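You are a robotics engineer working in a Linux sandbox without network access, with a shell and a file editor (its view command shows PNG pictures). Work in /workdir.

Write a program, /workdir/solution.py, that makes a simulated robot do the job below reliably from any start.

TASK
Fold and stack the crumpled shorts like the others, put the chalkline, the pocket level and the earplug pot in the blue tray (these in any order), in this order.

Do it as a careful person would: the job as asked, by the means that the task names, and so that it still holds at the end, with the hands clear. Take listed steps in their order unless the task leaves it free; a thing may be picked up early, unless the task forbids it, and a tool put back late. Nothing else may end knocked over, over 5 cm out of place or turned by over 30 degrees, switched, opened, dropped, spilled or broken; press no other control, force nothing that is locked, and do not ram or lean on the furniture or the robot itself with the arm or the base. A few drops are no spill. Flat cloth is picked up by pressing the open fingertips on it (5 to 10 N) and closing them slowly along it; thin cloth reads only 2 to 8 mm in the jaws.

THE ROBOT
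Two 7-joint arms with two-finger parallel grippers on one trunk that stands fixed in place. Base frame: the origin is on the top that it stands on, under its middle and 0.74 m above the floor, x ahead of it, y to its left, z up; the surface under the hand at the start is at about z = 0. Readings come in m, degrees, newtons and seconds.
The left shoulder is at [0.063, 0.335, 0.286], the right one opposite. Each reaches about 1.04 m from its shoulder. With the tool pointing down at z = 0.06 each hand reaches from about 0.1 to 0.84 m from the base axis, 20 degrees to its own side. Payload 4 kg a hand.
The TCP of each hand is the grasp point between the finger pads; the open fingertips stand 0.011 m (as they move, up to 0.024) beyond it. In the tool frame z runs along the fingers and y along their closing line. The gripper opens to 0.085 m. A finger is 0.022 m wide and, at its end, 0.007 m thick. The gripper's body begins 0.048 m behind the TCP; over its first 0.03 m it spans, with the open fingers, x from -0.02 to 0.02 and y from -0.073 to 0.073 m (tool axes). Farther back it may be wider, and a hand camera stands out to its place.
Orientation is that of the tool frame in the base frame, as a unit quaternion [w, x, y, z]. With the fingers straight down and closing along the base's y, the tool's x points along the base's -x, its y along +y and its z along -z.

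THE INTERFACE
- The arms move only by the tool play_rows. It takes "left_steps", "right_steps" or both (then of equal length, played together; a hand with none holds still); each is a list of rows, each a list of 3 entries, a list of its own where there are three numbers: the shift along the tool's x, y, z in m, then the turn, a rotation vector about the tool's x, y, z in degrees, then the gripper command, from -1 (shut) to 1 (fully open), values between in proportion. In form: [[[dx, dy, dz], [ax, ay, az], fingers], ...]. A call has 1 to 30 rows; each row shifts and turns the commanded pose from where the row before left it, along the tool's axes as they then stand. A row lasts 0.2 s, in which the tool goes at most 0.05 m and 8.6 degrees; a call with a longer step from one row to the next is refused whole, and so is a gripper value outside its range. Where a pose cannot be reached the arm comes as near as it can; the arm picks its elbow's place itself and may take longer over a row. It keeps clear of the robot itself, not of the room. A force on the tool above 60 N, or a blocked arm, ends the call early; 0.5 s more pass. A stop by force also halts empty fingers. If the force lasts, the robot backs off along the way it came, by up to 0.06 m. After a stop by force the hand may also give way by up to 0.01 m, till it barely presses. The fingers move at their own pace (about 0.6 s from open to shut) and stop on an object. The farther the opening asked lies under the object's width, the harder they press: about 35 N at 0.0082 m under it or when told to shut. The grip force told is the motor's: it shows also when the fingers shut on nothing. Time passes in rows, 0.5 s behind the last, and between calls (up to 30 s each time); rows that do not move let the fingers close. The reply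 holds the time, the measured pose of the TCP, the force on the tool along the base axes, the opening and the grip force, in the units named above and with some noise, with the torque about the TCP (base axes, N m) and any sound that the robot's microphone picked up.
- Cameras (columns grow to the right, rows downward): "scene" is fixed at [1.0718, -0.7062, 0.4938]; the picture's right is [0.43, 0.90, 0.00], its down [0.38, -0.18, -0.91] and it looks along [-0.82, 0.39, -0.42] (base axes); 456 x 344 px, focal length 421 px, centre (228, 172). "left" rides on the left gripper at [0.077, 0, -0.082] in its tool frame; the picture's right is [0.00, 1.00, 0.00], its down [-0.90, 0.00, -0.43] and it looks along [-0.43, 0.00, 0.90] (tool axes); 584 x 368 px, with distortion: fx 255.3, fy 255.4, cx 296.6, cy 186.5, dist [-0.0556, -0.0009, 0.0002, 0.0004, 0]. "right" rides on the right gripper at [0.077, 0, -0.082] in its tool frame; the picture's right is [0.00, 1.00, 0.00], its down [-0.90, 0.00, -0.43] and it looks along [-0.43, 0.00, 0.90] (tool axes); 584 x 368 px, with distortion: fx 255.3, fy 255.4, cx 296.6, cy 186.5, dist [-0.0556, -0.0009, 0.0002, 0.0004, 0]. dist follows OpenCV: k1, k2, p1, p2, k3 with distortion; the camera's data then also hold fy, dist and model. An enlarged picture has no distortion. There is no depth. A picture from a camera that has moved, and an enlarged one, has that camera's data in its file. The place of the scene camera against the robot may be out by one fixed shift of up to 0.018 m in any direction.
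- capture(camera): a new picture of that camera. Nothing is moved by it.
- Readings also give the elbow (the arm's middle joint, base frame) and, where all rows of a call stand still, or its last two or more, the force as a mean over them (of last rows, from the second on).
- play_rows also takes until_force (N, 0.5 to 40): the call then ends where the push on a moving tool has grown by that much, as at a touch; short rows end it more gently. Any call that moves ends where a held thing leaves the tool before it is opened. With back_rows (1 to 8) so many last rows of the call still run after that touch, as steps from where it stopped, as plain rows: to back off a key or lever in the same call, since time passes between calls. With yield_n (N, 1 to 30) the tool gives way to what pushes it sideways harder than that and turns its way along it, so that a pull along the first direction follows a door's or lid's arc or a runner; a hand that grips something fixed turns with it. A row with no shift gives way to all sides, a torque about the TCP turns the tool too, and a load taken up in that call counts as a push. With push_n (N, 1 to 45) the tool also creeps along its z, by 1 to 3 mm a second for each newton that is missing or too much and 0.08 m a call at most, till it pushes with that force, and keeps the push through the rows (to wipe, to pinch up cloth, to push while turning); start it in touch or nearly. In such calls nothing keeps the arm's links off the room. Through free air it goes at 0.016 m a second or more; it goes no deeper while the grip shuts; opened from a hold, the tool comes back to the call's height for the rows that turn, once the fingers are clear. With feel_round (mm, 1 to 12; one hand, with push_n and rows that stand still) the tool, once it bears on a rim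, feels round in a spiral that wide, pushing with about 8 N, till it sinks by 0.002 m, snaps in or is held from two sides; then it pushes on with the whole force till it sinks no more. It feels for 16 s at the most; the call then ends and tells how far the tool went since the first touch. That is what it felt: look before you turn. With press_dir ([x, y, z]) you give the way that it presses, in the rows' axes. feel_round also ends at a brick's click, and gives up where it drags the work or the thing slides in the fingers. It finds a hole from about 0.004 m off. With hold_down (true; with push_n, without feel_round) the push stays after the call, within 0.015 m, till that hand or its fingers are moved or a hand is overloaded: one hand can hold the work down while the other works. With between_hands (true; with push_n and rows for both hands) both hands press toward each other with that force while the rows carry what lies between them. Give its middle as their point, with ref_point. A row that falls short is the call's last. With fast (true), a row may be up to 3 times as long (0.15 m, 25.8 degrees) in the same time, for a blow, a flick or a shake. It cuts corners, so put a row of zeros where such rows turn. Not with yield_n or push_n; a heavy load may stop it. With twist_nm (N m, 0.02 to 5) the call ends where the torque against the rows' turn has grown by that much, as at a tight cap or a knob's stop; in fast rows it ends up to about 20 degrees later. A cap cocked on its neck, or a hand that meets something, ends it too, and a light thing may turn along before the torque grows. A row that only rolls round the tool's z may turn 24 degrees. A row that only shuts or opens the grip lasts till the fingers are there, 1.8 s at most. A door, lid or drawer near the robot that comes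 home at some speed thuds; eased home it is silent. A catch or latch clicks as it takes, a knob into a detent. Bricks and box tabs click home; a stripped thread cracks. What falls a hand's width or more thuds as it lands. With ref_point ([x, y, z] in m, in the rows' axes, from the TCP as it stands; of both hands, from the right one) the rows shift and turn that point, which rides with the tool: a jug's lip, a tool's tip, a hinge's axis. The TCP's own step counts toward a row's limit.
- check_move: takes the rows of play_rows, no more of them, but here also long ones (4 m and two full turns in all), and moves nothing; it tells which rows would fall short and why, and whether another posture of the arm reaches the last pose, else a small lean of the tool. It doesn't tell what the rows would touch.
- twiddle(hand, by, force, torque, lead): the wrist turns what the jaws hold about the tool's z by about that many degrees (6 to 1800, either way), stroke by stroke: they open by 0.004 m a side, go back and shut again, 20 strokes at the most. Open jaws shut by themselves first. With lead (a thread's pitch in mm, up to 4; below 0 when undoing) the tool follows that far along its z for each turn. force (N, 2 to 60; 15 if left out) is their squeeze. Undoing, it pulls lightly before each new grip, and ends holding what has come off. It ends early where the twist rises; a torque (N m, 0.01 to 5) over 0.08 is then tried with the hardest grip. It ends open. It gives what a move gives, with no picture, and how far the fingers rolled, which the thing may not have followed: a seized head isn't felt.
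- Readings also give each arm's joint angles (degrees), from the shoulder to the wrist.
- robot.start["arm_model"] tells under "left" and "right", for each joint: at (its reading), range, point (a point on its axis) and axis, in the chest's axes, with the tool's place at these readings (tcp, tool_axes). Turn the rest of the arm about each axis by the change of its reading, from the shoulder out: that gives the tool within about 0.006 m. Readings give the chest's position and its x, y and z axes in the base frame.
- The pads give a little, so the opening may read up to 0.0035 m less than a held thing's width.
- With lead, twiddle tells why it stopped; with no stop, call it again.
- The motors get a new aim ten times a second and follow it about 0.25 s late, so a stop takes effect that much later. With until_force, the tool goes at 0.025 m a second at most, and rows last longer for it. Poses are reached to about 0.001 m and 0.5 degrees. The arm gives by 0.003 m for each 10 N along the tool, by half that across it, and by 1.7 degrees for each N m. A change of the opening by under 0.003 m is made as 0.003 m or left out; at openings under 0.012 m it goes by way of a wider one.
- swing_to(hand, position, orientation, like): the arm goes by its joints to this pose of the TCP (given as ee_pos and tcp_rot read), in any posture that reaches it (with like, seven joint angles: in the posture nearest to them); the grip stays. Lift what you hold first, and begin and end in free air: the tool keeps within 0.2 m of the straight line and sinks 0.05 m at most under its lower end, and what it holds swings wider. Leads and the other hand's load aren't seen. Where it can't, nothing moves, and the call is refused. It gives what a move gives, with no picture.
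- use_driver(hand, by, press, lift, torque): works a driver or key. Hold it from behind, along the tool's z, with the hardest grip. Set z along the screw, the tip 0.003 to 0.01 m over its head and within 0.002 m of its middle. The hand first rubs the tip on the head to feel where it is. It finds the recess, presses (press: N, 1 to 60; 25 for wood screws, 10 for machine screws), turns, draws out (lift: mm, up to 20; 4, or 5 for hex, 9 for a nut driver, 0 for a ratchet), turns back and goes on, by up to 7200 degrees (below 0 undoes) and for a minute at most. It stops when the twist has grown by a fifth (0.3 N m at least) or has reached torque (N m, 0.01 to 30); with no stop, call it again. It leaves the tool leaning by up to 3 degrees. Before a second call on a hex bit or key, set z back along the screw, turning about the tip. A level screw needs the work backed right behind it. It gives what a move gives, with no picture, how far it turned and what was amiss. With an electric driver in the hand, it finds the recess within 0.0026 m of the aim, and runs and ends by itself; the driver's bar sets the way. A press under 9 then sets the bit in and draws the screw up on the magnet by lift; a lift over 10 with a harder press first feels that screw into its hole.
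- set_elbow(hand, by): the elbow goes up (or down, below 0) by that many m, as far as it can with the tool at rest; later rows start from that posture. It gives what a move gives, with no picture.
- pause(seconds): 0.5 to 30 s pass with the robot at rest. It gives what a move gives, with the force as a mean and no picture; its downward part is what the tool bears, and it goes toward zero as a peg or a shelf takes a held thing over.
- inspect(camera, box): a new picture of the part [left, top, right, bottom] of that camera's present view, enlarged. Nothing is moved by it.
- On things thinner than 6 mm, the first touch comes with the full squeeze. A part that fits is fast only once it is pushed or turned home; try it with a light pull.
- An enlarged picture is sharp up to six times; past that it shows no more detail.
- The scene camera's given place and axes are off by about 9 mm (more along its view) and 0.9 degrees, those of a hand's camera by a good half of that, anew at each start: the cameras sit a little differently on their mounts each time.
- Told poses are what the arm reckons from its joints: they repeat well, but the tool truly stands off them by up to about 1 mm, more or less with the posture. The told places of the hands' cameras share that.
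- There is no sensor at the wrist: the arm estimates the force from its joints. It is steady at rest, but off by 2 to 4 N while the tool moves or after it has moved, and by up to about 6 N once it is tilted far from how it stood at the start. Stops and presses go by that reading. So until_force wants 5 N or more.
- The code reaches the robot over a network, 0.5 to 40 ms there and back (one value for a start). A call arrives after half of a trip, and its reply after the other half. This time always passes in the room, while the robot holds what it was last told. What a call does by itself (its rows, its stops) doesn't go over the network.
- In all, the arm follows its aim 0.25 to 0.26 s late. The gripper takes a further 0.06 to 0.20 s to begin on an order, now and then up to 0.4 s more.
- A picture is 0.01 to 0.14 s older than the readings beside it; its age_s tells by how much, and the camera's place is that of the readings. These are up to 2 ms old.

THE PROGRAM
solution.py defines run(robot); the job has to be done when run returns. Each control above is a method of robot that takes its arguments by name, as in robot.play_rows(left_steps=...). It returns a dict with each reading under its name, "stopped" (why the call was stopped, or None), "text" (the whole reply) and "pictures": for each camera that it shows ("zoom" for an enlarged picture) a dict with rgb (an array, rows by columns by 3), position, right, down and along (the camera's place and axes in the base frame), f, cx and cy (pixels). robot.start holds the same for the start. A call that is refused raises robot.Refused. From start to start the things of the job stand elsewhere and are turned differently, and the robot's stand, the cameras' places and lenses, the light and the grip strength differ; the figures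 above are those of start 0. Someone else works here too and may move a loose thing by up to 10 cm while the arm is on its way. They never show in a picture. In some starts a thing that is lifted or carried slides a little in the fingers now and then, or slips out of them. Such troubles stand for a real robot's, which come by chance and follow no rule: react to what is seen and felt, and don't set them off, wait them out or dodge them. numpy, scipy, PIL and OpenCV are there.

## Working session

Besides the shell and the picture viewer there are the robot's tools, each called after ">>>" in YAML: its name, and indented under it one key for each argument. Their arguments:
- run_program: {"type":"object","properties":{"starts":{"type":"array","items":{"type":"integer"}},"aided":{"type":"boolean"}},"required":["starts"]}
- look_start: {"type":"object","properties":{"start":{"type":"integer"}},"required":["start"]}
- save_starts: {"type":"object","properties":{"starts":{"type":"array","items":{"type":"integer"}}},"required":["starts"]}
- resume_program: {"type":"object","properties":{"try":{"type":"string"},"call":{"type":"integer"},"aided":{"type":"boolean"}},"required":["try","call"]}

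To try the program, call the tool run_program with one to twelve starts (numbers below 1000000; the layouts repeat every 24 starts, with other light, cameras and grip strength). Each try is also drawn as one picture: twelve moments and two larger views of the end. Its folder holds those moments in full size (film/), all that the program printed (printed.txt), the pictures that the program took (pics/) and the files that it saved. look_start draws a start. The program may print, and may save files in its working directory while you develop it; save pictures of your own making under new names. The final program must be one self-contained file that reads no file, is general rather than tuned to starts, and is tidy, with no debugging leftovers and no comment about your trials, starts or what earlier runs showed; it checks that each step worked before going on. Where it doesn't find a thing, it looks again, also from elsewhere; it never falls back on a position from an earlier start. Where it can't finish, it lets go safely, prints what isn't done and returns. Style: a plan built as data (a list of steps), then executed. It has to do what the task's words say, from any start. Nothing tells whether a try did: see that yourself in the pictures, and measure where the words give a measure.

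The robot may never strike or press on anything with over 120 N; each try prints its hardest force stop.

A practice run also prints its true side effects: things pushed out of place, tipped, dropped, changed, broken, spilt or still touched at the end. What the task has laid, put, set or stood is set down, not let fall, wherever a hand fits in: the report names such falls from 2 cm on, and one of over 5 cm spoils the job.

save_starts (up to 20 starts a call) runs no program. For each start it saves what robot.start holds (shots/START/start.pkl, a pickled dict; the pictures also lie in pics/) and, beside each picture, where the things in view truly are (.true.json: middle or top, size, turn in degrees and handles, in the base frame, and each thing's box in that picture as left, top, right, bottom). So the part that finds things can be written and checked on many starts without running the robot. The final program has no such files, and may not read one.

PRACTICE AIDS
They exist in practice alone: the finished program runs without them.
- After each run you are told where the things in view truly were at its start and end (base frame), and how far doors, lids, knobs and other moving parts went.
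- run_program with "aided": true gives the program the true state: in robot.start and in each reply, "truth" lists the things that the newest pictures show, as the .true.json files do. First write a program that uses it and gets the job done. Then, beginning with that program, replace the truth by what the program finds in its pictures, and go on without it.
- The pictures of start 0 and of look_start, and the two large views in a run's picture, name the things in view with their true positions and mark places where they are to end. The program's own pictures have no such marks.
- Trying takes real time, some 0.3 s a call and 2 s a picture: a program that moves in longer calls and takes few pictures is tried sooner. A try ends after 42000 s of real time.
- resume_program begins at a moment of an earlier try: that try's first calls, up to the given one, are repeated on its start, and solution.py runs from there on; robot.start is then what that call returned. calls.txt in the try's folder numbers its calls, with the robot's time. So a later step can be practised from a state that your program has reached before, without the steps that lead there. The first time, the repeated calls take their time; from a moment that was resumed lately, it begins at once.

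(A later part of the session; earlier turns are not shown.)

```bash
cd /workdir && sed -n 1,420p solution.py
```

```text
"""Folds the crumpled shorts onto the pile, then puts three small things in the blue tray.

Lengths are in m and angles in degrees, in the base frame: x ahead, y to the left, z up from the table.
"""
from collections import namedtuple
from contextlib import suppress
from itertools import product

import cv2
import numpy as np
from scipy import ndimage as ndi
from scipy.spatial.transform import Rotation as Rot, Slerp

HANDS = ('left', 'right')
SHOULDER = {'left': np.array([0.063, 0.335, 0.286]), 'right': np.array([0.063, -0.335, 0.286])}
CAMERA = np.array([0.077, 0.0, -0.082])     # a hand's camera, in the tool's axes
CAMERA_TILT = 25.5
WIDE_OPEN = 0.085
HOVER = 0.2                                 # height of the fingertips for a last look, and for swings

# The shorts, laid flat.
WAIST = 0.37
BAND = 0.04                                 # from the waist's edge to the waistband's seam
LENGTH = 0.46
HEM = 0.255                                 # width of a leg
FLARE = 0.10                                # how much farther out a hem's corner lies than the waist's
SIDE = float(np.hypot(LENGTH, FLARE))
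HALF_WIDTHS = [0.04, 0.11, 0.21, 0.31], [0.185, 0.225, 0.26, 0.29]     # at these distances from the waist's edge
CROSS_FOLD = 0.268                          # from the waist's edge

PILE_TOP = 0.032
PILE_EDGE = 0.026                           # height of the outline that the pile shows from above


class Trouble(Exception):
    """A step did not work; it may be tried again."""


class Unfolded(Trouble):
    """The shorts do not lie as the earlier steps should have left them."""


# ---------------------------------------------------------------- geometry

def unit(v):
    v = np.asarray(v, float)
    return v / (np.linalg.norm(v) + 1e-12)


def dist(a, b):
    return float(np.linalg.norm(np.asarray(a, float) - b))


def azimuth(v):
    return float(np.degrees(np.arctan2(v[1], v[0])))


def heading(angle):
    return np.array([np.cos(np.radians(angle)), np.sin(np.radians(angle))])


def left_of(v):
    return np.array([-v[1], v[0]])


def wrap(angle, span=360):
    return (angle + span / 2) % span - span / 2


def at(xy, z):
    return np.array([xy[0], xy[1], z], float)


def mix(a, b, share):
    return np.asarray(a, float) * (1 - share) + np.asarray(b, float) * share


def fit_line(points, way):
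    """A point on the line through most of the points, and its direction, turned to run with way."""
    line = cv2.fitLine(np.asarray(points, 'f4') * 1000, cv2.DIST_HUBER, 1.5, 0.01, 0.001).ravel().astype(float)
    return line[2:] / 1000, line[:2] * np.sign(line[:2] @ way)


def box_distances(points, centre, way, half_length, half_width):
    """The distances of points from a rectangle that lies along way; below zero inside it."""
    local = np.abs((points - centre) @ np.array([way, left_of(way)]).T) - [half_length, half_width]
    return np.linalg.norm(np.maximum(local, 0), axis=1) + np.minimum(local.max(1), 0)


# ---------------------------------------------------------------- pictures

# Corners of one open finger, in the tool's axes.
FINGER = np.array([(x * side, y, z) for side in (1, -1) for x, y, z in
                   [(0.012, 0.041, 0.012), (0.012, 0.051, 0.012), (0.014, 0.062, -0.02), (0.021, 0.075, -0.04),
                    (0.021, 0.030, -0.045), (0.021, 0.075, -0.065), (0.021, 0.020, -0.065)]])


class Picture:
    """A picture with its camera's place; mount is the correction of that place."""

    def __init__(self, data, mount=np.zeros(6)):
        self.rgb = np.ascontiguousarray(data['rgb'])
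        self.K = np.array([[data['f'], 0, data['cx']], [0, data.get('fy', data['f']), data['cy']], [0, 0, 1.0]])
        self.lens = np.array(data.get('dist', np.zeros(5)), float)
        self.told = (np.array(data['position'], float),
                     np.array([data['right'], data['down'], data['along']], float).T)
        self.eye, self.axes = self.placed(mount)
        self.logs = np.log(cv2.GaussianBlur(self.rgb.astype('f4'), (0, 0), 0.9) + 2)
        self.wood = self.table_colour()

    def placed(self, mount):
        eye, axes = self.told
        return eye + axes @ mount[3:], axes @ Rot.from_rotvec(mount[:3]).as_matrix()

    def pixels(self, points):
        """Columns and rows of base-frame points; far outside the picture for those behind the camera."""
        p = (np.asarray(points, float) - self.eye) @ self.axes
        u, v = (p[..., i] / np.maximum(p[..., 2], 1e-3) for i in (0, 1))
        r2 = u * u + v * v
        k1, k2, p1, p2 = self.lens[:4]
        s = 1 + k1 * r2 + k2 * r2 * r2
        col = (u * s + 2 * p1 * u * v + p2 * (r2 + 2 * u * u)) * self.K[0, 0] + self.K[0, 2]
        row = (v * s + 2 * p2 * u * v + p1 * (r2 + 2 * v * v)) * self.K[1, 1] + self.K[1, 2]
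        return np.where(r2 > 3, -999, col), np.where(r2 > 3, -999, row)

    def table_colour(self):
        """The colour of the wood, to which other colours are referred."""
        red, green, blue = np.moveaxis(self.logs, -1, 0)
        warm = (red - blue > 0.2) & (red - green < 0.5) & (green - blue < 0.8) & (self.rgb.max(-1) < 250)
        warm &= green >= np.percentile(green[warm], 50) if warm.any() else False
        return np.median(self.logs[warm], 0) if warm.any() else self.logs.mean((0, 1))

    def unhidden(self):
        """1 where the hand's own open fingers don't hide the view."""
        mask = np.ones(self.rgb.shape[:2], 'u1')
        eye, axes = self.told
        tool = axes @ Rot.from_euler('zx', (-90, CAMERA_TILT), degrees=True).as_matrix()
        for side in (1, -1):
            p = ((FINGER * [1, side, 1] - CAMERA) @ tool.T + eye - self.eye) @ self.axes
            hull = cv2.convexHull((p / p[:, 2:] @ self.K.T)[:, :2].astype('i4'))
            cv2.fillConvexPoly(mask, hull, 0)
        return cv2.erode(mask, np.ones((9, 9), 'u1'), borderValue=0)

    def rays(self, pixels):
        """Unit rays through pixels, in the camera's own axes."""
        uv = cv2.undistortPoints(np.asarray(pixels, float).reshape(-1, 1, 2), self.K, self.lens)[:, 0]
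        rays = np.c_[uv, np.ones(len(uv))]
        return rays / np.linalg.norm(rays, axis=1, keepdims=True)


def fit_mount(pictures):
    """How a hand camera sits off its told place (turn, shift), from features seen in several of its pictures."""
    sift = cv2.SIFT_create(1500, contrastThreshold=0.02)
    features = []
    for picture in pictures:
        grey = cv2.cvtColor(picture.rgb, cv2.COLOR_RGB2GRAY)
        keys, marks = sift.detectAndCompute(cv2.createCLAHE(2.0, (4, 4)).apply(grey), None)
        features.append((np.array([k.pt for k in keys]), marks))
    pairs = []
    for i, (where_i, marks_i) in enumerate(features):
        for j, (where_j, marks_j) in enumerate(features[:i]):
            found = [(a.queryIdx, a.trainIdx) for a, b in cv2.BFMatcher().knnMatch(marks_i, marks_j, k=2)
                     if a.distance < 0.78 * b.distance and dist(where_i[a.queryIdx], where_j[a.trainIdx]) > 4]
            if len(found) > 4 and dist(pictures[i].eye, pictures[j].eye) > 0.08:
                a, b = np.array(found).T
                pairs.append((i, j, pictures[i].rays(where_i[a]), pictures[j].rays(where_j[b])))

    def misses(mount):
        places = [picture.placed(mount) for picture in pictures]
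        out = []
        for i, j, rays_i, rays_j in pairs:
            base = unit(places[j][0] - places[i][0])
            a, b = rays_i @ places[i][1].T, rays_j @ places[j][1].T
            across_a, across_b = np.cross(base, a), np.cross(base, b)
            spread = np.sqrt((across_a ** 2).sum(1) + (across_b ** 2).sum(1) + 1e-4)
            out.append((across_a * b).sum(1) / spread * pictures[i].K[0, 0])
        return np.concatenate(out)

    mount = np.zeros(6)
    usual = np.array([0.008] * 3 + [0.005] * 3)
    for scale in np.geomspace(4, 0.4, 25) if pairs else []:
        now = misses(mount)
        slopes = np.stack([(misses(mount + 0.01 * step) - now) / 0.01 for step in np.diag(usual)], 1)
        weights = 1 / (scale * (1 + (now / scale) ** 2)) ** 2
        weighted = slopes.T * weights
        mount -= usual * np.linalg.solve(weighted @ slopes + np.eye(6), weighted @ now + mount / usual)
    return mount


class Map:
    """A picture laid on the level plane at height z; rows run along x and columns along y."""

    def __init__(self, picture, z, low, high, step=0.002):
        self.picture, self.low, self.step, self.z = picture, np.asarray(low, float), step, z
        x, y = np.meshgrid(*(np.arange(a, b, step) for a, b in zip(low, high)), indexing='ij')
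        self.xy = np.stack([x, y], -1)
        col, row = (a.astype('f4') for a in picture.pixels(np.stack([x, y, np.full_like(x, z)], -1)))
        self.seen = cv2.remap(picture.unhidden(), col, row, cv2.INTER_NEAREST) > 0
        logs = np.log(cv2.remap(picture.rgb, col, row, cv2.INTER_LINEAR) + 2.0)
        self.light = logs.mean(-1)
        logs = cv2.remap(picture.logs - picture.wood, col, row, cv2.INTER_LINEAR)
        self.red, self.blue, self.bright = logs[..., 0] - logs[..., 1], logs[..., 2] - logs[..., 1], logs[..., 1]

    def sample(self, layer, points):
        cells = (np.asarray(points, float) - self.low) / self.step
        return ndi.map_coordinates(layer.astype('f4'), np.moveaxis(cells, -1, 0), order=1)

    def inside(self, polygon, margin=0.0):
        cells = np.round((np.asarray(polygon) - self.low) / self.step)[:, ::-1].astype('i4')
        mask = cv2.fillPoly(np.zeros(self.seen.shape, 'u1'), [cells], 1)
        return cv2.distanceTransform(1 - mask, cv2.DIST_L2, 5) * self.step <= margin

    def wood(self):
        return self.seen & (np.abs(self.red - 0.03) < 0.115) & (np.abs(self.blue + 0.04) < 0.2) & (self.bright > -0.9)

    def cloth(self):
        """Where it is greener than the wood nearby, which sunlight reddens as it does the cloth."""
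        wood = (self.wood() & (self.red > -0.02)).astype('f4')
        red, share = (cv2.GaussianBlur(layer, (0, 0), 0.05 / self.step) for layer in (self.red * wood, wood))
        blue = ndi.gaussian_filter(self.blue, 0.005 / self.step)        # evens out the sheen on folds
        return self.seen & (self.red < red / (share + 0.001) - 0.085) & (self.red + blue < -0.01) & (blue < 0.17)

    def orange(self):
        return (self.red > 0.24) & (self.blue < -0.22)

    def white(self, dimmest):
        return (np.abs(self.red + 0.1) < 0.1) & (np.abs(self.blue - 0.22) < 0.13) & (self.bright > dimmest)

    def cut_off(self, patch):
        """Points, one for each millimetre or so, where a patch borders on what is not seen."""
        return self.xy[ndi.binary_dilation(patch, iterations=2) & ~self.seen]

    def patches(self, mask, least_area):
        """The connected patches of a mask, filled, the largest first."""
        labels, _ = ndi.label(ndi.binary_opening(mask, iterations=2))
        areas = np.bincount(labels.ravel())[1:] * self.step ** 2
        return [ndi.binary_fill_holes(labels == 1 + i) for i in np.argsort(-areas) if areas[i] >= least_area]

    def outline(self, patch):
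        """Points 2 mm apart round a patch, counterclockwise."""
        cells = max(cv2.findContours(patch.astype('u1'), cv2.RETR_EXTERNAL, cv2.CHAIN_APPROX_NONE)[0], key=len)
        points = ndi.gaussian_filter1d(self.low + cells[:, 0, ::-1] * self.step, 1.0, axis=0, mode='wrap')
        if cv2.contourArea(points.astype('f4'), True) < 0:
            points = points[::-1]
        loop = np.vstack([points, points[:1]])
        run = np.r_[0, np.cumsum(np.linalg.norm(np.diff(loop, axis=0), axis=1))]
        return np.stack([np.interp(np.arange(0, run[-1], 0.002), run, c) for c in loop.T], 1)


# ---------------------------------------------------------------- what the pictures show

Corner = namedtuple('Corner', 'tip inward angle index')
Pile = namedtuple('Pile', 'corner away outline')    # where its two folds meet; the way from waist to fold
Item = namedtuple('Item', 'centre way outline')
SEAM, SHADOW = 0.06, 0.25                           # a seam darkens the cloth by something between these


class Shape:
    """A piece of cloth as one picture shows it."""

    def __init__(self, view, patch):
        self.view, self.outline = view, view.outline(patch)
        self.area = patch.sum() * view.step ** 2
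        self.middle = (self.outline.min(0) + self.outline.max(0)) / 2
        self.radius = float(np.linalg.norm(self.outline - self.middle, axis=1).max())
        self.cut = view.cut_off(patch)

    def corners(self, arm=14, widest=140):
        """The convex corners; arm is the number of outline points to either side that make one."""
        def towards(far, near):
            way = np.roll(self.outline, -far, 0) - np.roll(self.outline, -near, 0)
            return np.degrees(np.arctan2(way[:, 1], way[:, 0]))

        blunt = (towards(-arm, 0) - towards(arm, 0)) % 360
        angle = (towards(-arm, -2) - towards(arm, 2)) % 360
        inward = towards(arm, 2) + angle / 2
        sharpest = (blunt == ndi.minimum_filter1d(blunt, 2 * arm + 1, mode='wrap')) & (blunt < widest)
        return [Corner(self.outline[i], heading(inward[i]), angle[i], i) for i in np.flatnonzero(sharpest)]

    def corner_near(self, point, within):
        near = [c for c in self.corners() if dist(c.tip, point) < within]
        return min(near, key=lambda c: dist(c.tip, point) + c.angle * 4e-4, default=None)

    def outermost(self, corner, within):
        """The corner with its tip where this outline reaches farthest out; None if that is not so near."""
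        near = self.outline[np.linalg.norm(self.outline - corner.tip, axis=1) < within + 0.006]
        if not len(near):
            return None
        depth = near @ corner.inward
        tip = near[depth < depth.min() + 0.001].mean(0)
        return corner._replace(tip=tip) if dist(tip, corner.tip) < within else None

    def between(self, first, second):
        """The outline counterclockwise from one corner to another."""
        return np.roll(self.outline, -first.index, 0)[:(second.index - first.index) % len(self.outline) + 1]

    def band_ends(self, sharp):
        """The corners that the waistband's seam runs from, and those that it runs to, going counterclockwise."""
        runs = [(corner, np.roll(self.outline, -corner.index, 0)) for corner in self.corners(10)]
        return [[corner for corner, run in runs if 1.3 * SEAM < seam_along(sharp, run[part]) < SHADOW]
                for part in (slice(40), slice(-40, None))]

    def free_band(self, sharp):
        """The two corners of the waistband, if all of it lies free and straight."""
        found = []
        for first in self.corners():
            for second in self.corners():
                edge, span = self.between(first, second), dist(first.tip, second.tip)
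                if WAIST - 0.04 < span < WAIST + 0.025 and len(edge) * 0.002 < 1.13 * span:
                    found.append((seam_along(sharp, edge), first, second))
        seam, first, second = max(found, key=lambda f: f[0], default=(0, None, None))
        if seam < SEAM:
            return None
        way = azimuth(second.tip - first.tip)
        ends = first._replace(inward=heading(way + 48)), second._replace(inward=heading(way + 132))
        return [self.outermost(corner, 0.05) or corner for corner in ends]

    def waist(self, sharp):
        """The likely corners of the waistband, the left one first, or None; sharp is a finer map."""
        loose = [ends for ends in product(*self.band_ends(sharp)) if 0.24 < dist(ends[0].tip, ends[1].tip) < WAIST]
        ends = self.free_band(sharp) or min(loose, key=lambda e: len(self.between(*e)), default=None)
        return ends and sorted(ends, key=lambda corner: -corner.tip[1])


def seam_along(view, edge):
    """How plainly the waistband's dark seam runs alongside a stretch of an outline."""
    edge = ndi.gaussian_filter1d(edge, 4, axis=0, mode='nearest')
    along = edge[12:] - edge[:-12]
    inward = along[:, ::-1] * [-1, 1] / np.linalg.norm(along, axis=1, keepdims=True)
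    depths = np.arange(BAND - 0.016, BAND + 0.03, 0.001)
    light = view.sample(view.light, edge[6:-6, None] + inward[:, None] * depths[:, None])
    light = ndi.uniform_filter1d(light, 13, axis=0)
    return float(np.median((np.minimum(light[:, :-8], light[:, 8:]) - light[:, 4:-4]).max(1)))


def as_pile(shape):
    """The shape as a pile of folded shorts, or None if it lacks the two straight, square folds."""
    for corner in shape.corners(40, 105):
        if corner.inward @ heading(135) > 0.9:
            run = np.roll(shape.outline, -corner.index, 0)
            cross, centre = run[8:115], run[-115:-8]
            (p, across), (q, away) = fit_line(cross, [0, 1]), fit_line(centre, [1, 0])
            bent = np.abs(np.r_[(cross - p) @ left_of(across), (centre - q) @ left_of(away)])
            if np.percentile(bent, 85) < 0.004 and abs(across @ away) < 0.1:
                meeting = q + away * ((p - q) @ left_of(across)) / (away @ left_of(across))
                return Pile(meeting, unit(away - left_of(across)), shape.outline)
    return None


def table_edge(view):
    """How far ahead the table ends."""
    top = ndi.binary_opening(view.wood() | view.cloth(), np.ones((15, 15)))
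    ends = [np.flatnonzero(column)[-1] for column in top.T if column.any()]
    return float(view.low[0] + np.median(ends) * view.step)


class Kind(namedtuple('Kind', 'name length width height')):
    """One of the small things, with its size as it lies."""

    def colours(self, view):
        """Masks of where this thing's colours are. The pot has one for a lid in shade and one for a lit lid."""
        if self.name == 'chalkline':
            return [(view.red > 0.5) & (view.blue > -0.12)]
        if self.name == 'pocket level':
            return [(view.blue < -0.42) & (view.red < 0.2)]
        lids = (ndi.binary_opening(view.white(dim), iterations=round(0.002 / view.step)) for dim in (-0.45, -0.1))
        return [ndi.binary_closing(view.orange() | lid, iterations=round(0.006 / view.step)) for lid in lids]

    def find(self, view):
        """The patch of this thing's colours that is most nearly of its size, or None."""
        found, least_area = [], 0.4 * self.length * self.width
        for patch in (patch for mask in self.colours(view) for patch in view.patches(mask & view.seen, least_area)):
            outline = view.outline(patch)
            centre, sides, turn = cv2.minAreaRect((outline * 1000).astype('f4'))
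            misfit = abs(np.log(max(sides) / 1000 / self.length)) + abs(np.log(min(sides) / 1000 / self.width))
            lit = self is not POT or (view.orange() | (view.bright > 0))[patch].mean() > 0.4
            if misfit < 0.75 and lit and len(view.cut_off(patch)) < 12:
                found.append((misfit, Item(np.array(centre) / 1000, self.way(view, patch), outline)))
        return min(found, key=lambda f: f[0], default=(0, None))[1]

    def way(self, view, patch):
        """The direction in which the thing lies; None for a pot that stands."""
        if self.length > self.width:
            return np.linalg.eigh(np.cov(view.xy[patch].T))[1][:, 1]
        body = view.orange() & patch
        if body.sum() < 0.5 * patch.sum():
            return None
        return heading(cv2.minAreaRect((view.xy[body] * 1000).astype('f4'))[2])


CHALKLINE = Kind('chalkline', 0.082, 0.050, 0.028)
LEVEL = Kind('pocket level', 0.090, 0.032, 0.020)
POT = Kind('earplug pot', 0.042, 0.042, 0.040)
KINDS = (CHALKLINE, LEVEL, POT)
TRAY_RIM, TRAY_FLOOR, TRAY_WALL = 0.049, 0.013, 0.005


class Tray(namedtuple('Tray', 'centre way half')):
    """The tray; half holds half its inner length and width."""

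    @classmethod
    def find(cls, view):
        blue = ndi.binary_opening(view.seen & (view.blue > 0.42) & (view.red < -0.24))
        for patch in view.patches(ndi.binary_dilation(blue, iterations=12), 0.025):
            centre, sides, turn = cv2.minAreaRect((view.xy[blue & patch] * 1000).astype('f4'))
            half = np.array(sorted(sides, reverse=True)) / 2000 - TRAY_WALL
            if len(view.cut_off(blue & patch)) < 20:
                return cls(np.array(centre) / 1000, heading(turn + 90 * (sides[1] > sides[0])), half)
        return None

    def point(self, along, across):
        return self.centre + self.way * along + left_of(self.way) * across

    def walls(self, out=0.0):
        ends = [self.point(*((self.half + out) * signs)) for signs in ((1, 1), (-1, 1), (-1, -1), (1, -1), (1, 1))]
        return np.concatenate([np.linspace(a, b, 40) for a, b in zip(ends, ends[1:])])

    def holds(self, item):
        return bool(box_distances(item.outline, self.centre, self.way, *self.half).max() < TRAY_WALL + 0.002)
```

```bash
cd /workdir && sed -n 420,900p solution.py
```

```text
# ---------------------------------------------------------------- the arms

Pose = namedtuple('Pose', 'tcp axes yaw')           # yaw: the direction in which the camera stands out
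UPPER_ARM, FOREARM, WRIST = 0.421, 0.314, 0.31


def tool_axes(yaw, lean=(0, 0)):
    """The tool's axes with the fingers down, then leaned so that they point toward +x and +y by these angles."""
    tilt = Rot.from_rotvec([lean[1], -lean[0], 0], degrees=True)
    return (tilt * Rot.from_euler('z', yaw, degrees=True)).as_matrix() @ np.diag([1.0, -1.0, -1.0])


def fingertip(opening):
    """How far the fingertips stand beyond the TCP."""
    return float(np.interp(opening, [0.025, 0.04, 0.06, 0.085], [0.024, 0.0228, 0.019, 0.011]))


def outward(hand, point):
    return azimuth(np.asarray(point[:2]) - SHOULDER[hand][:2])


def reaches(hand, pose):
    wrist = pose.tcp - WRIST * pose.axes[:, 2] - SHOULDER[hand]
    span = np.linalg.norm(wrist)
    if not 0.285 < span < 0.712:
        return False
    along = (UPPER_ARM ** 2 - FOREARM ** 2 + span ** 2) / (2 * span)
    up = unit([0, 0, 1] - wrist * wrist[2] / span ** 2)
    elbow = along * wrist / span + np.sqrt(UPPER_ARM ** 2 - along ** 2) * up
    return unit(wrist - elbow) @ pose.axes[:, 2] > np.cos(np.radians(104))


def pose_at(tip, yaw, lean=(0, 0), opening=0.0, back=0.0):
    """The pose with the fingertips at tip, or so far back from it along the fingers."""
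    axes = tool_axes(yaw, lean)
    return Pose(np.asarray(tip, float) - (fingertip(opening) + back) * axes[:, 2], axes, yaw)


def reach_to(hand, tip, yaw, lean=(0, 0), way=None, opening=0.0, back=0.0):
    """Like pose_at, but leaned further (along way, else outward) only as far as it must be."""
    way = heading(outward(hand, tip)) if way is None else way
    for more in sorted(range(-60, 100), key=abs):
        pose = pose_at(tip, yaw, lean + way * more, opening, back)
        if reaches(hand, pose):
            return pose
    raise Trouble(f'the {hand} hand cannot reach {np.round(tip, 2)}')


def free_pose(hand, tip, yaw):
    """Like reach_to, but an arm that crosses close in front of the trunk keeps its wrist out ahead."""
    crossing = np.clip(-10 * np.sign(SHOULDER[hand][1]) * tip[1], 0, 1)
    return reach_to(hand, tip, yaw, np.array([crossing * np.interp(tip[0], [0.1, 0.28], [-32, 0]), 0]))


def lowest_at(pose, opening, height):
    """The pose raised or lowered till the lowest edge of the fingers, so far open, is at a height."""
    lowest = pose.tcp[2] - np.abs(pose.axes[2]) @ [0.011, opening / 2 + 0.007, fingertip(opening)]
    return pose._replace(tcp=pose.tcp + [0, 0, height - lowest])


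def yaws_across(hand, point, closing):
    """The yaws within the wrist's range at which the fingers close along the direction closing."""
    out = outward(hand, point)
    return [out + turn for turn in (wrap(closing + side - out) for side in (90, -90)) if abs(turn) < 155]


class Arms:
    def __init__(self, robot):
        self.robot, self.readings = robot, robot.start
        self.opening = dict.fromkeys(HANDS, WIDE_OPEN)
        self.yaw = dict.fromkeys(HANDS, 0.0)
        self.mount = {hand: np.zeros(6) for hand in HANDS}

    def call(self, control, **arguments):
        reply = getattr(self.robot, control)(**arguments)
        if 'left_ee_pos' in reply:
            self.readings = reply
        return reply

    def pose(self, hand):
        w, x, y, z = self.readings[hand + '_tcp_rot']
        return Pose(np.array(self.readings[hand + '_ee_pos'], float), Rot.from_quat([x, y, z, w]).as_matrix(),
                    self.yaw[hand])

    def tip(self, hand):
        pose = self.pose(hand)
        return pose.tcp + fingertip(self.width(hand)) * pose.axes[:, 2]

    def width(self, hand):
        return self.readings[hand + '_width']

    def row(self, hand, shift=(0.0, 0.0, 0.0), turn=(0.0, 0.0, 0.0)):
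        return [list(map(float, shift)), list(map(float, turn)), 2 * float(self.opening[hand]) / WIDE_OPEN - 1]

    def play(self, rows, **options):
        """Plays the rows of each hand. True if they ended at a touch that was asked for."""
        for first in range(0, len(next(iter(rows.values()))), 30):
            steps = {hand + '_steps': rows[hand][first:first + 30] for hand in rows}
            stopped = self.call('play_rows', **steps, **options)['stopped']
            if stopped and 'until_force' in options and 'force' in stopped:
                return True
            if stopped:
                raise Trouble(stopped)
        return False

    def move(self, paths, speed=0.22, **options):
        """Takes each hand through its list of poses, all hands in step. True if it ended at a touch."""
        paths = {hand: [self.pose(hand), *poses] for hand, poses in paths.items()}
        places = {hand: np.array([p.tcp for p in poses]) for hand, poses in paths.items()}
        turns = {hand: Rot.from_matrix([p.axes for p in poses]) for hand, poses in paths.items()}
        needs = [np.linalg.norm(np.diff(p, axis=0), axis=1) / (0.2 * speed) for p in places.values()]
        needs += [np.degrees((r[:-1].inv() * r[1:]).magnitude()) / 8.2 for r in turns.values()]
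        knots = np.r_[0, np.cumsum(np.max(needs, 0) + 1e-4)]
        times = np.linspace(0, knots[-1], int(np.ceil(knots[-1])) + 1)
        rows = {}
        for hand in paths:
            place = np.stack([np.interp(times, knots, c) for c in places[hand].T], 1)
            turn = Slerp(knots, turns[hand])(times)
            back = turn[:-1].inv()
            steps = zip(back.apply(np.diff(place, axis=0)), (back * turn[1:]).as_rotvec(degrees=True))
            rows[hand] = [self.row(hand, *step) for step in steps]
            self.yaw[hand] = paths[hand][-1].yaw
        touched = self.play(rows, **options)
        for hand in paths:
            if not touched and dist(self.pose(hand).tcp, places[hand][-1]) > 0.025:
                raise Trouble(f'the {hand} arm fell short')
        return touched

    def route(self, hand, stops):
        """Poses that take the fingertips from where they are through the stops, each a (point, yaw)."""
        stops = [(self.tip(hand), self.yaw[hand]), *stops]
        return [free_pose(hand, mix(a, b, share), float(mix(yaw_a, yaw_b, share)))
                for (a, yaw_a), (b, yaw_b) in zip(stops, stops[1:]) for share in (0.25, 0.5, 0.75, 1)]

    def shifted(self, hand, by):
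        pose = self.pose(hand)
        return pose._replace(tcp=pose.tcp + by)

    def fingers(self, hands, opening, rows=2):
        self.opening.update(dict.fromkeys(hands, opening))
        self.play({hand: [self.row(hand)] * rows for hand in hands})

    def withdraw(self, hands, height=HOVER):
        """Draws empty hands back along their fingers and up to a height, and opens them."""
        paths = {}
        for hand in hands:
            back = self.shifted(hand, [0, 0, 0.03] - 0.04 * self.pose(hand).axes[:, 2])
            tip = back.tcp + 0.024 * back.axes[:, 2]
            paths[hand] = [back, free_pose(hand, at(tip, max(height, tip[2])), back.yaw)]
        self.move(paths)
        self.fingers(hands, WIDE_OPEN)

    def swing(self, hand, pose):
        """Goes through free air to a pose, with the elbow up and the joints well within their ranges."""
        side = 1 if hand == 'right' else -1
        out = outward(hand, pose.tcp - WRIST * pose.axes[:, 2])
        x, y, z, w = Rot.from_matrix(pose.axes).as_quat().tolist()
        like = [side * out, 30, 0, 80, 0, 70, side * float(np.clip(wrap(pose.yaw - out), -170, 170))]
        reply = self.call('swing_to', hand=hand, position=pose.tcp.tolist(), orientation=[w, x, y, z], like=like)
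        self.yaw[hand] = pose.yaw
        if reply['stopped']:
            raise Trouble(reply['stopped'])

    def picture(self, hand):
        return Picture(self.call('capture', camera=hand)['pictures'][hand], self.mount[hand])

    def enlarged(self, hand, picture, points):
        """The part of the hand's present view, which the picture shows, that holds the points."""
        pixels, size = np.stack(picture.pixels(points), 1), picture.rgb.shape[1::-1]
        box = np.r_[np.maximum(pixels.min(0) - 6, 0), np.minimum(pixels.max(0) + 6, size)].astype(int).tolist()
        return Picture(self.call('inspect', camera=hand, box=box)['pictures']['zoom'], self.mount[hand])

    def look(self, hand, place, height, yaws=(0, 40, -40, 80, -80, 130, -130), tilts=(10, 0, 22)):
        """A picture from above a place; tilt is the angle by which the camera looks back toward its hand."""
        for yaw in yaws:
            for tilt in tilts:
                axes = tool_axes(yaw, heading(yaw) * (CAMERA_TILT - tilt))
                pose = Pose(at(place, height) - axes @ CAMERA, axes, yaw)
                if reaches(hand, pose) and abs(wrap(yaw - outward(hand, place))) < 150:
                    try:
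                        self.swing(hand, pose)
                    except self.robot.Refused:
                        continue
                    return self.picture(hand)
        raise Trouble(f'the {hand} camera cannot get over {np.round(place, 2)}')


# ---------------------------------------------------------------- the job's state, and looking

# Views that calibrate a hand's camera: distance from the middle of its side of the table, yaw, slant.
SURVEY = [(0.45, 70, 5), (0.60, 0, 20), (0.45, -70, 5), (0.36, 0, -18), (0.66, 0, 8)]
SIDE_MIDDLE = {'left': np.array([0.5, 0.17, 0.0]), 'right': np.array([0.5, -0.52, 0.0])}
ASIDE = {'left': ([0.42, 0.52, 0.30], 0), 'right': ([0.42, -0.58, 0.30], 0)}


class Job:
    """What has been seen so far, and the looking that keeps it up to date."""

    def __init__(self, robot):
        self.arms = Arms(robot)
        self.pile = self.tray = self.edge = None
        self.shorts_at = None           # the middle of the shorts
        self.lane = None                # y of the line along which they are spread
        self.held_last = None           # where the corner by which they last hung was let go
        self.waist = None               # the ends of the waistband, once it lies free
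        self.waist_corner = None        # the waist's outer corner once they are folded lengthwise
        self.hangs = 0
        self.on_pile = False
        self.items = {}

    def step_aside(self, hand):
        arms, pose = self.arms, reach_to(hand, *ASIDE[hand])
        if dist(arms.pose(hand).tcp, pose.tcp) > 0.03:
            try:
                arms.swing(hand, pose)
            except arms.robot.Refused:          # from close by the trunk, the hand first has to come out ahead
                tip = arms.tip(hand)
                arms.move({hand: arms.route(hand, [([0.42, tip[1], max(tip[2], 0.3)], arms.yaw[hand])])})
                arms.swing(hand, pose)

    def shapes(self, picture, z, centre, reach):
        """The pieces of cloth round a place, apart from the pile, the largest first."""
        view = Map(picture, z, np.asarray(centre) - reach, np.asarray(centre) + reach)
        cloth = view.cloth() & ~view.inside(self.pile.outline, 0.008)
        return [Shape(view, patch) for patch in view.patches(cloth, 0.002)]

    def see_shorts(self, height=0.6, back=0.02):
        """The shorts from above; where they are not wholly in view, it looks again from elsewhere."""
        self.step_aside('left')
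        place = self.shorts_at
        for _ in range(3):
            beyond_reach = max(dist(place, SHOULDER['right'][:2]) + height - back - 1.2, 0)
            over = place - [back, 0] - beyond_reach * heading(outward('right', place))
            tilt = 12 - np.degrees(np.arctan2(back + beyond_reach, height))
            picture = self.arms.look('right', over, height, tilts=(tilt, tilt - 10, tilt + 10))
            shapes = [s for s in self.shapes(picture, 0.006, place, 0.5) if s.area > 0.02]
            if shapes:
                self.shorts_at = shapes[0].middle
                if len(shapes[0].cut) < 30:
                    return shapes[0]
                place = mix(self.shorts_at, shapes[0].cut.mean(0), 0.2)
            height = min(height + 0.1, 0.64)
        raise Unfolded('the shorts are not wholly in view')

    def close_up(self, hand, picture, points, z):
        """A finer map of the part of the hand's present view, which the picture shows, that holds the points."""
        zoom = self.arms.enlarged(hand, picture, np.c_[points, np.full(len(points), z)])
        return Map(zoom, z, points.min(0), points.max(0), 0.001)

    def see_seams(self, shorts):
        """A finer map of the shorts, while the camera still stands over them."""
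        return self.close_up('right', shorts.view.picture, shorts.outline, shorts.view.z)

    def see_corner(self, hand, corner):
        """The corner once more, from where the hand hovers over it; None if it is not there."""
        shapes = self.shapes(self.arms.picture(hand), 0.005, corner.tip, 0.14)
        found = (shape.outermost(corner, 0.022) or shape.corner_near(corner.tip, 0.025) for shape in shapes)
        return next(filter(None, found), None)

    def see_pile(self):
        """The pile from above. Where other cloth touches it, the rest of its outline tells that it has stayed."""
        middle = self.pile.outline.mean(0)
        for shift, height in ((0.0, 0.45), (-0.05, 0.55)):
            picture = self.arms.look('left', middle + [shift, -0.03], height)
            piles = find_piles(picture)
            if piles:
                self.pile = min(piles, key=lambda p: dist(p.corner, self.pile.corner))
                return picture
            view = Map(picture, PILE_EDGE, middle - 0.3, middle + 0.3)
            inner, outer = (view.sample(view.cloth(), mix(middle, self.pile.outline, size)) for size in (0.95, 1.05))
            if np.mean(inner - outer > 0.5) > 0.7:
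                return picture
        raise Trouble('the pile is not seen')


def find_piles(picture):
    view = Map(picture, PILE_EDGE, [0.1, -0.6], [0.9, 0.8])
    piles = [as_pile(Shape(view, patch)) for patch in view.patches(view.cloth(), 0.04)]
    return [pile for pile in piles if pile]


def find_things(picture):
    view = Map(picture, 0.026, [0.03, -0.5], [0.6, 0.6])
    found = {kind: kind.find(view) for kind in KINDS}
    return {kind: item for kind, item in found.items() if item}


def survey(job):
    """Calibrates both cameras and finds the pile, the shorts, the table's edge and room to spread the shorts."""
    arms, pictures = job.arms, {hand: [] for hand in HANDS}
    for hand in HANDS:
        for distance, yaw, slant in SURVEY:
            tilt = Rot.from_euler('y', -slant, degrees=True).as_matrix()
            axes = tilt @ tool_axes(yaw, heading(yaw) * CAMERA_TILT)
            arms.swing(hand, Pose(SIDE_MIDDLE[hand] + distance * tilt[:, 2] - axes @ CAMERA, axes, yaw))
            pictures[hand].append(arms.picture(hand))
        arms.mount[hand] = fit_mount(pictures[hand])
        for picture in pictures[hand]:
            picture.eye, picture.axes = picture.placed(arms.mount[hand])
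        job.step_aside(hand)
    piles = [pile for picture in pictures['left'][::-1] + pictures['right'][::-1] for pile in find_piles(picture)]
    if not piles:
        raise Trouble('no pile of folded shorts is seen')
    job.pile = piles[0]
    job.edge = table_edge(Map(job.see_pile(), 0.0, job.pile.corner - 0.2, job.pile.corner + 0.25))
    shapes = [s for picture in pictures['right'] for s in job.shapes(picture, 0.03, SIDE_MIDDLE['right'][:2], 0.5)]
    if not shapes:
        raise Trouble('no crumpled shorts are seen')
    job.shorts_at = max(shapes, key=lambda s: s.area).middle
    job.items = find_things(arms.look('left', job.pile.corner - [0.38, -0.05], 0.5))
    job.lane = job.pile.corner[1] - WAIST / 2 - FLARE - 0.052
    for x, y in (item.outline.T for item in job.items.values()):
        job.lane = min(job.lane, float(np.min(y - np.interp(x - job.edge + 0.49, *HALF_WIDTHS) - 0.015)))


# ---------------------------------------------------------------- folding

Pinch = namedtuple('Pinch', 'place yaw opening', defaults=(0.04,))
# Where the way into the cloth from a held waist corner is turned to, so that the waistband comes to lie free:
# on the far side if it runs clockwise from that corner, on the near side if it runs counterclockwise.
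BAND_FAR, BAND_NEAR = 236, 304
# For each time that the shorts are hung by one corner: which corner, and where the way into the cloth from that
# corner is turned to if the waistband's seam does not tell. The first is right for a corner that sticks out of a heap.
HANGS = [('squarest', BAND_FAR), ('same', BAND_NEAR), ('same', 56)]
HANGS += [('band', BAND_FAR), ('band', BAND_FAR), ('same', 56)] * 5
# Ways to take up all four layers at the open side: opening, depth from the edge.
SIDE_PINCHES = [(0.07, 0.028), (0.085, 0.035), (0.085, 0.025)]
# The hands' way while they spread the shorts: distance beyond the table's edge, height, turn of the corners.
SPREADING = [(0.05, 0.48, 0), (0.06, 0.12, 0), (-0.05, 0.07, 20), (-0.48, 0.012, 45)]
LETTING_GO = 0.035              # opening at which pinched cloth is free


def yaw_near(hand, place, closing, yaw):
    return min(yaws_across(hand, place, azimuth(closing)), key=lambda y: abs(y - yaw))


def corner_pinch(hand, corner, yaw):
    """Closes along the corner's middle line, one finger on the table and one on the cloth."""
    place = corner.tip + 0.012 * corner.inward
    return Pinch(place, yaw_near(hand, place, corner.inward, yaw))


def pinch_pose(hand, pinch, height):
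    """The pose of a pinch with the lowest edge of the open fingers at a height."""
    pose = reach_to(hand, at(pinch.place, 0.005), pinch.yaw, way=heading(pinch.yaw), opening=pinch.opening)
    return lowest_at(pose, pinch.opening, height)


def hover(job, pinches):
    for hand, pinch in pinches.items():
        job.arms.swing(hand, reach_to(hand, at(pinch.place, 0.0), pinch.yaw, opening=WIDE_OPEN, back=HOVER))


def take_up(job, pinches, surface=0.0, push=7):
    """Presses the open fingertips on the cloth and shuts them along it."""
    arms = job.arms
    arms.opening.update({hand: pinch.opening for hand, pinch in pinches.items()})
    arms.move({hand: [pinch_pose(hand, p, surface + z) for z in (0.08, 0.03)] for hand, p in pinches.items()})
    arms.move({hand: [pinch_pose(hand, p, surface + 0.008)] for hand, p in pinches.items()}, speed=0.1)
    rows = {hand: [arms.row(hand, (1e-4 * way, 0, 0)) for way in (1, -1)] for hand in pinches}
    arms.opening.update(dict.fromkeys(pinches, 0.0))
    arms.play({hand: rows[hand] + [arms.row(hand, (1e-4 * way, 0, 0)) for way in (1, -1, 1, -1)] for hand in pinches},
              push_n=push)
    check_hold(job, pinches)


def check_hold(job, hands):
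    for hand in hands:
        if job.arms.width(hand) < 0.0008:
            raise Trouble(f'the {hand} hand holds no cloth')


def take_corners(job, corners, yaws):
    """Hovers over corners, makes sure that they are still there and pinches them."""
    hover(job, {hand: corner_pinch(hand, corner, yaws[hand]) for hand, corner in corners.items()})
    seen = {hand: job.see_corner(hand, corner) for hand, corner in corners.items()}
    if None in seen.values():
        raise Trouble('a corner of the shorts is no longer where it was seen')
    take_up(job, {hand: corner_pinch(hand, corner, yaws[hand]) for hand, corner in seen.items()})


def carry(job, stops, speed=0.2):
    """Carries pinched cloth through each hand's stops."""
    job.arms.move({hand: job.arms.route(hand, stops[hand]) for hand in stops}, speed)
    check_hold(job, stops)


def release(job, hands):
    job.arms.fingers(hands, LETTING_GO, rows=3)
    job.arms.withdraw(hands)


def draw_taut(job, most):
    """Moves the hands apart till the cloth between them pulls, and gives their distance."""
    arms = job.arms
    apart = arms.tip('left') - arms.tip('right')
    more = unit(apart) * (most - np.linalg.norm(apart)) / 2
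    arms.move({'left': [arms.shifted('left', more)], 'right': [arms.shifted('right', -more)]}, 0.025, until_force=6)
    check_hold(job, HANDS)
    return dist(arms.tip('left'), arms.tip('right'))


def squarest_corner(job, shorts):
    """The squarest corner that lies on the table, which is where two views agree."""
    height = min(0.2 + 1.35 * shorts.radius, 0.6)
    first, second = (job.see_shorts(height, back).corners(10) for back in (0.0, 0.12))
    if not first or not second:
        raise Trouble('the shorts show no corner')
    pairs = [(c, min(second, key=lambda d: dist(c.tip, d.tip))) for c in first]
    return min(pairs, key=lambda p: abs((p[0].angle + p[1].angle) / 2 - 90) + 2000 * dist(p[0].tip, p[1].tip))[0]


def corner_to_hang_by(job, shorts, sharp):
    """The corner held before; or another one of the waistband, else the one that hung lowest; or the squarest.

    With it comes the direction to turn it to.
    """
    which, twist = HANGS[job.hangs]
    if which == 'same' and (same := shorts.outermost(Corner(job.held_last, heading(-90), 90, 0), 0.07)):
        return same, twist
    if which != 'squarest':
        starts, ends = shorts.band_ends(sharp)
        choices = [*product(starts, [BAND_NEAR]), *product(ends, [BAND_FAR])]
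        choices = [c for c in choices if dist(c[0].tip, job.held_last) > 0.07] or product(shorts.corners(10), [twist])
        if choice := max(choices, key=lambda c: dist(c[0].tip, job.held_last), default=None):
            return choice
    return squarest_corner(job, shorts), twist


def hang_out(job, inward, twist):
    """Lifts the shorts by the corner that is held till they hang free, turns them and trails them onto the table."""
    arms = job.arms
    end = job.held_last = np.array([job.edge - 0.24, job.pile.corner[1] - 0.09])
    job.shorts_at = end - [0, 0.295]
    path = [at(end - [0, short], z) for short, z in ((0.56, 0.66), (0.38, 0.31), (0.06, 0.05), (0, 0.012))]
    yaw = arms.yaw['right'] + twist - azimuth(inward)
    yaw = outward('right', path[0]) + wrap(yaw - outward('right', path[0]) - 40) + 40
    job.hangs += 1
    stops = [(point, outward('right', point) + np.clip(yaw - outward('right', point), -171, 171)) for point in path]
    carry(job, {'right': [(arms.tip('right') + [-0.02, 0.02, 0.15], arms.yaw['right']), *stops]}, speed=0.24)
    release(job, ['right'])


def trail_down(job, hands):
    """Lifts held cloth clear of everything and trails it onto the free part of the table."""
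    arms = job.arms
    tips = {hand: arms.tip(hand) for hand in hands}
    shift = job.lane - np.mean([tip[1] for tip in tips.values()])
    job.shorts_at, job.waist_corner, job.on_pile = np.array([job.edge - 0.25, job.lane]), None, False
    way = [(job.edge - 0.04, 0.55), (job.edge - 0.04, 0.42), (job.edge - 0.44, 0.015)]
    carry(job, {hand: [(point, arms.yaw[hand]) for point in (at(tip, 0.55), *([x, tip[1] + shift, z] for x, z in way))]
                for hand, tip in tips.items()})


def undo_folds(job):
    """Undoes the folds, if there are any, of an attempt that went wrong: hangs the shorts by their top waist corner."""
    away, corner = job.pile.away, None
    if job.on_pile:
        corner = job.pile.corner - CROSS_FOLD * away + (WAIST / 2 - 0.02) * left_of(away)
    elif job.waist_corner is not None and (seen := job.see_shorts().corner_near(job.waist_corner, 0.06)):
        corner = seen.tip
    if corner is not None:
        inward = heading(azimuth(away) - 45)
        pinch = Pinch(corner + 0.035 * inward, yaw_near('right', corner, inward, 45))
        job.step_aside('left')
        hover(job, {'right': pinch})
        take_up(job, {'right': pinch}, surface=PILE_TOP * job.on_pile + 0.002)
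        way = [at(pinch.place, 0.15), at(pinch.place + 0.17 * inward, 0.47)]
        carry(job, {'right': [(point, pinch.yaw) for point in way]})
        job.on_pile, job.waist_corner, job.hangs = False, None, 0
        hang_out(job, inward, BAND_NEAR)
        job.see_pile()
    job.waist_corner = None


def see_waist(job):
    """The shorts, a finer map of them, and the corners of the waistband if both hands can take them."""
    shorts = job.see_shorts()
    sharp = job.see_seams(shorts)
```

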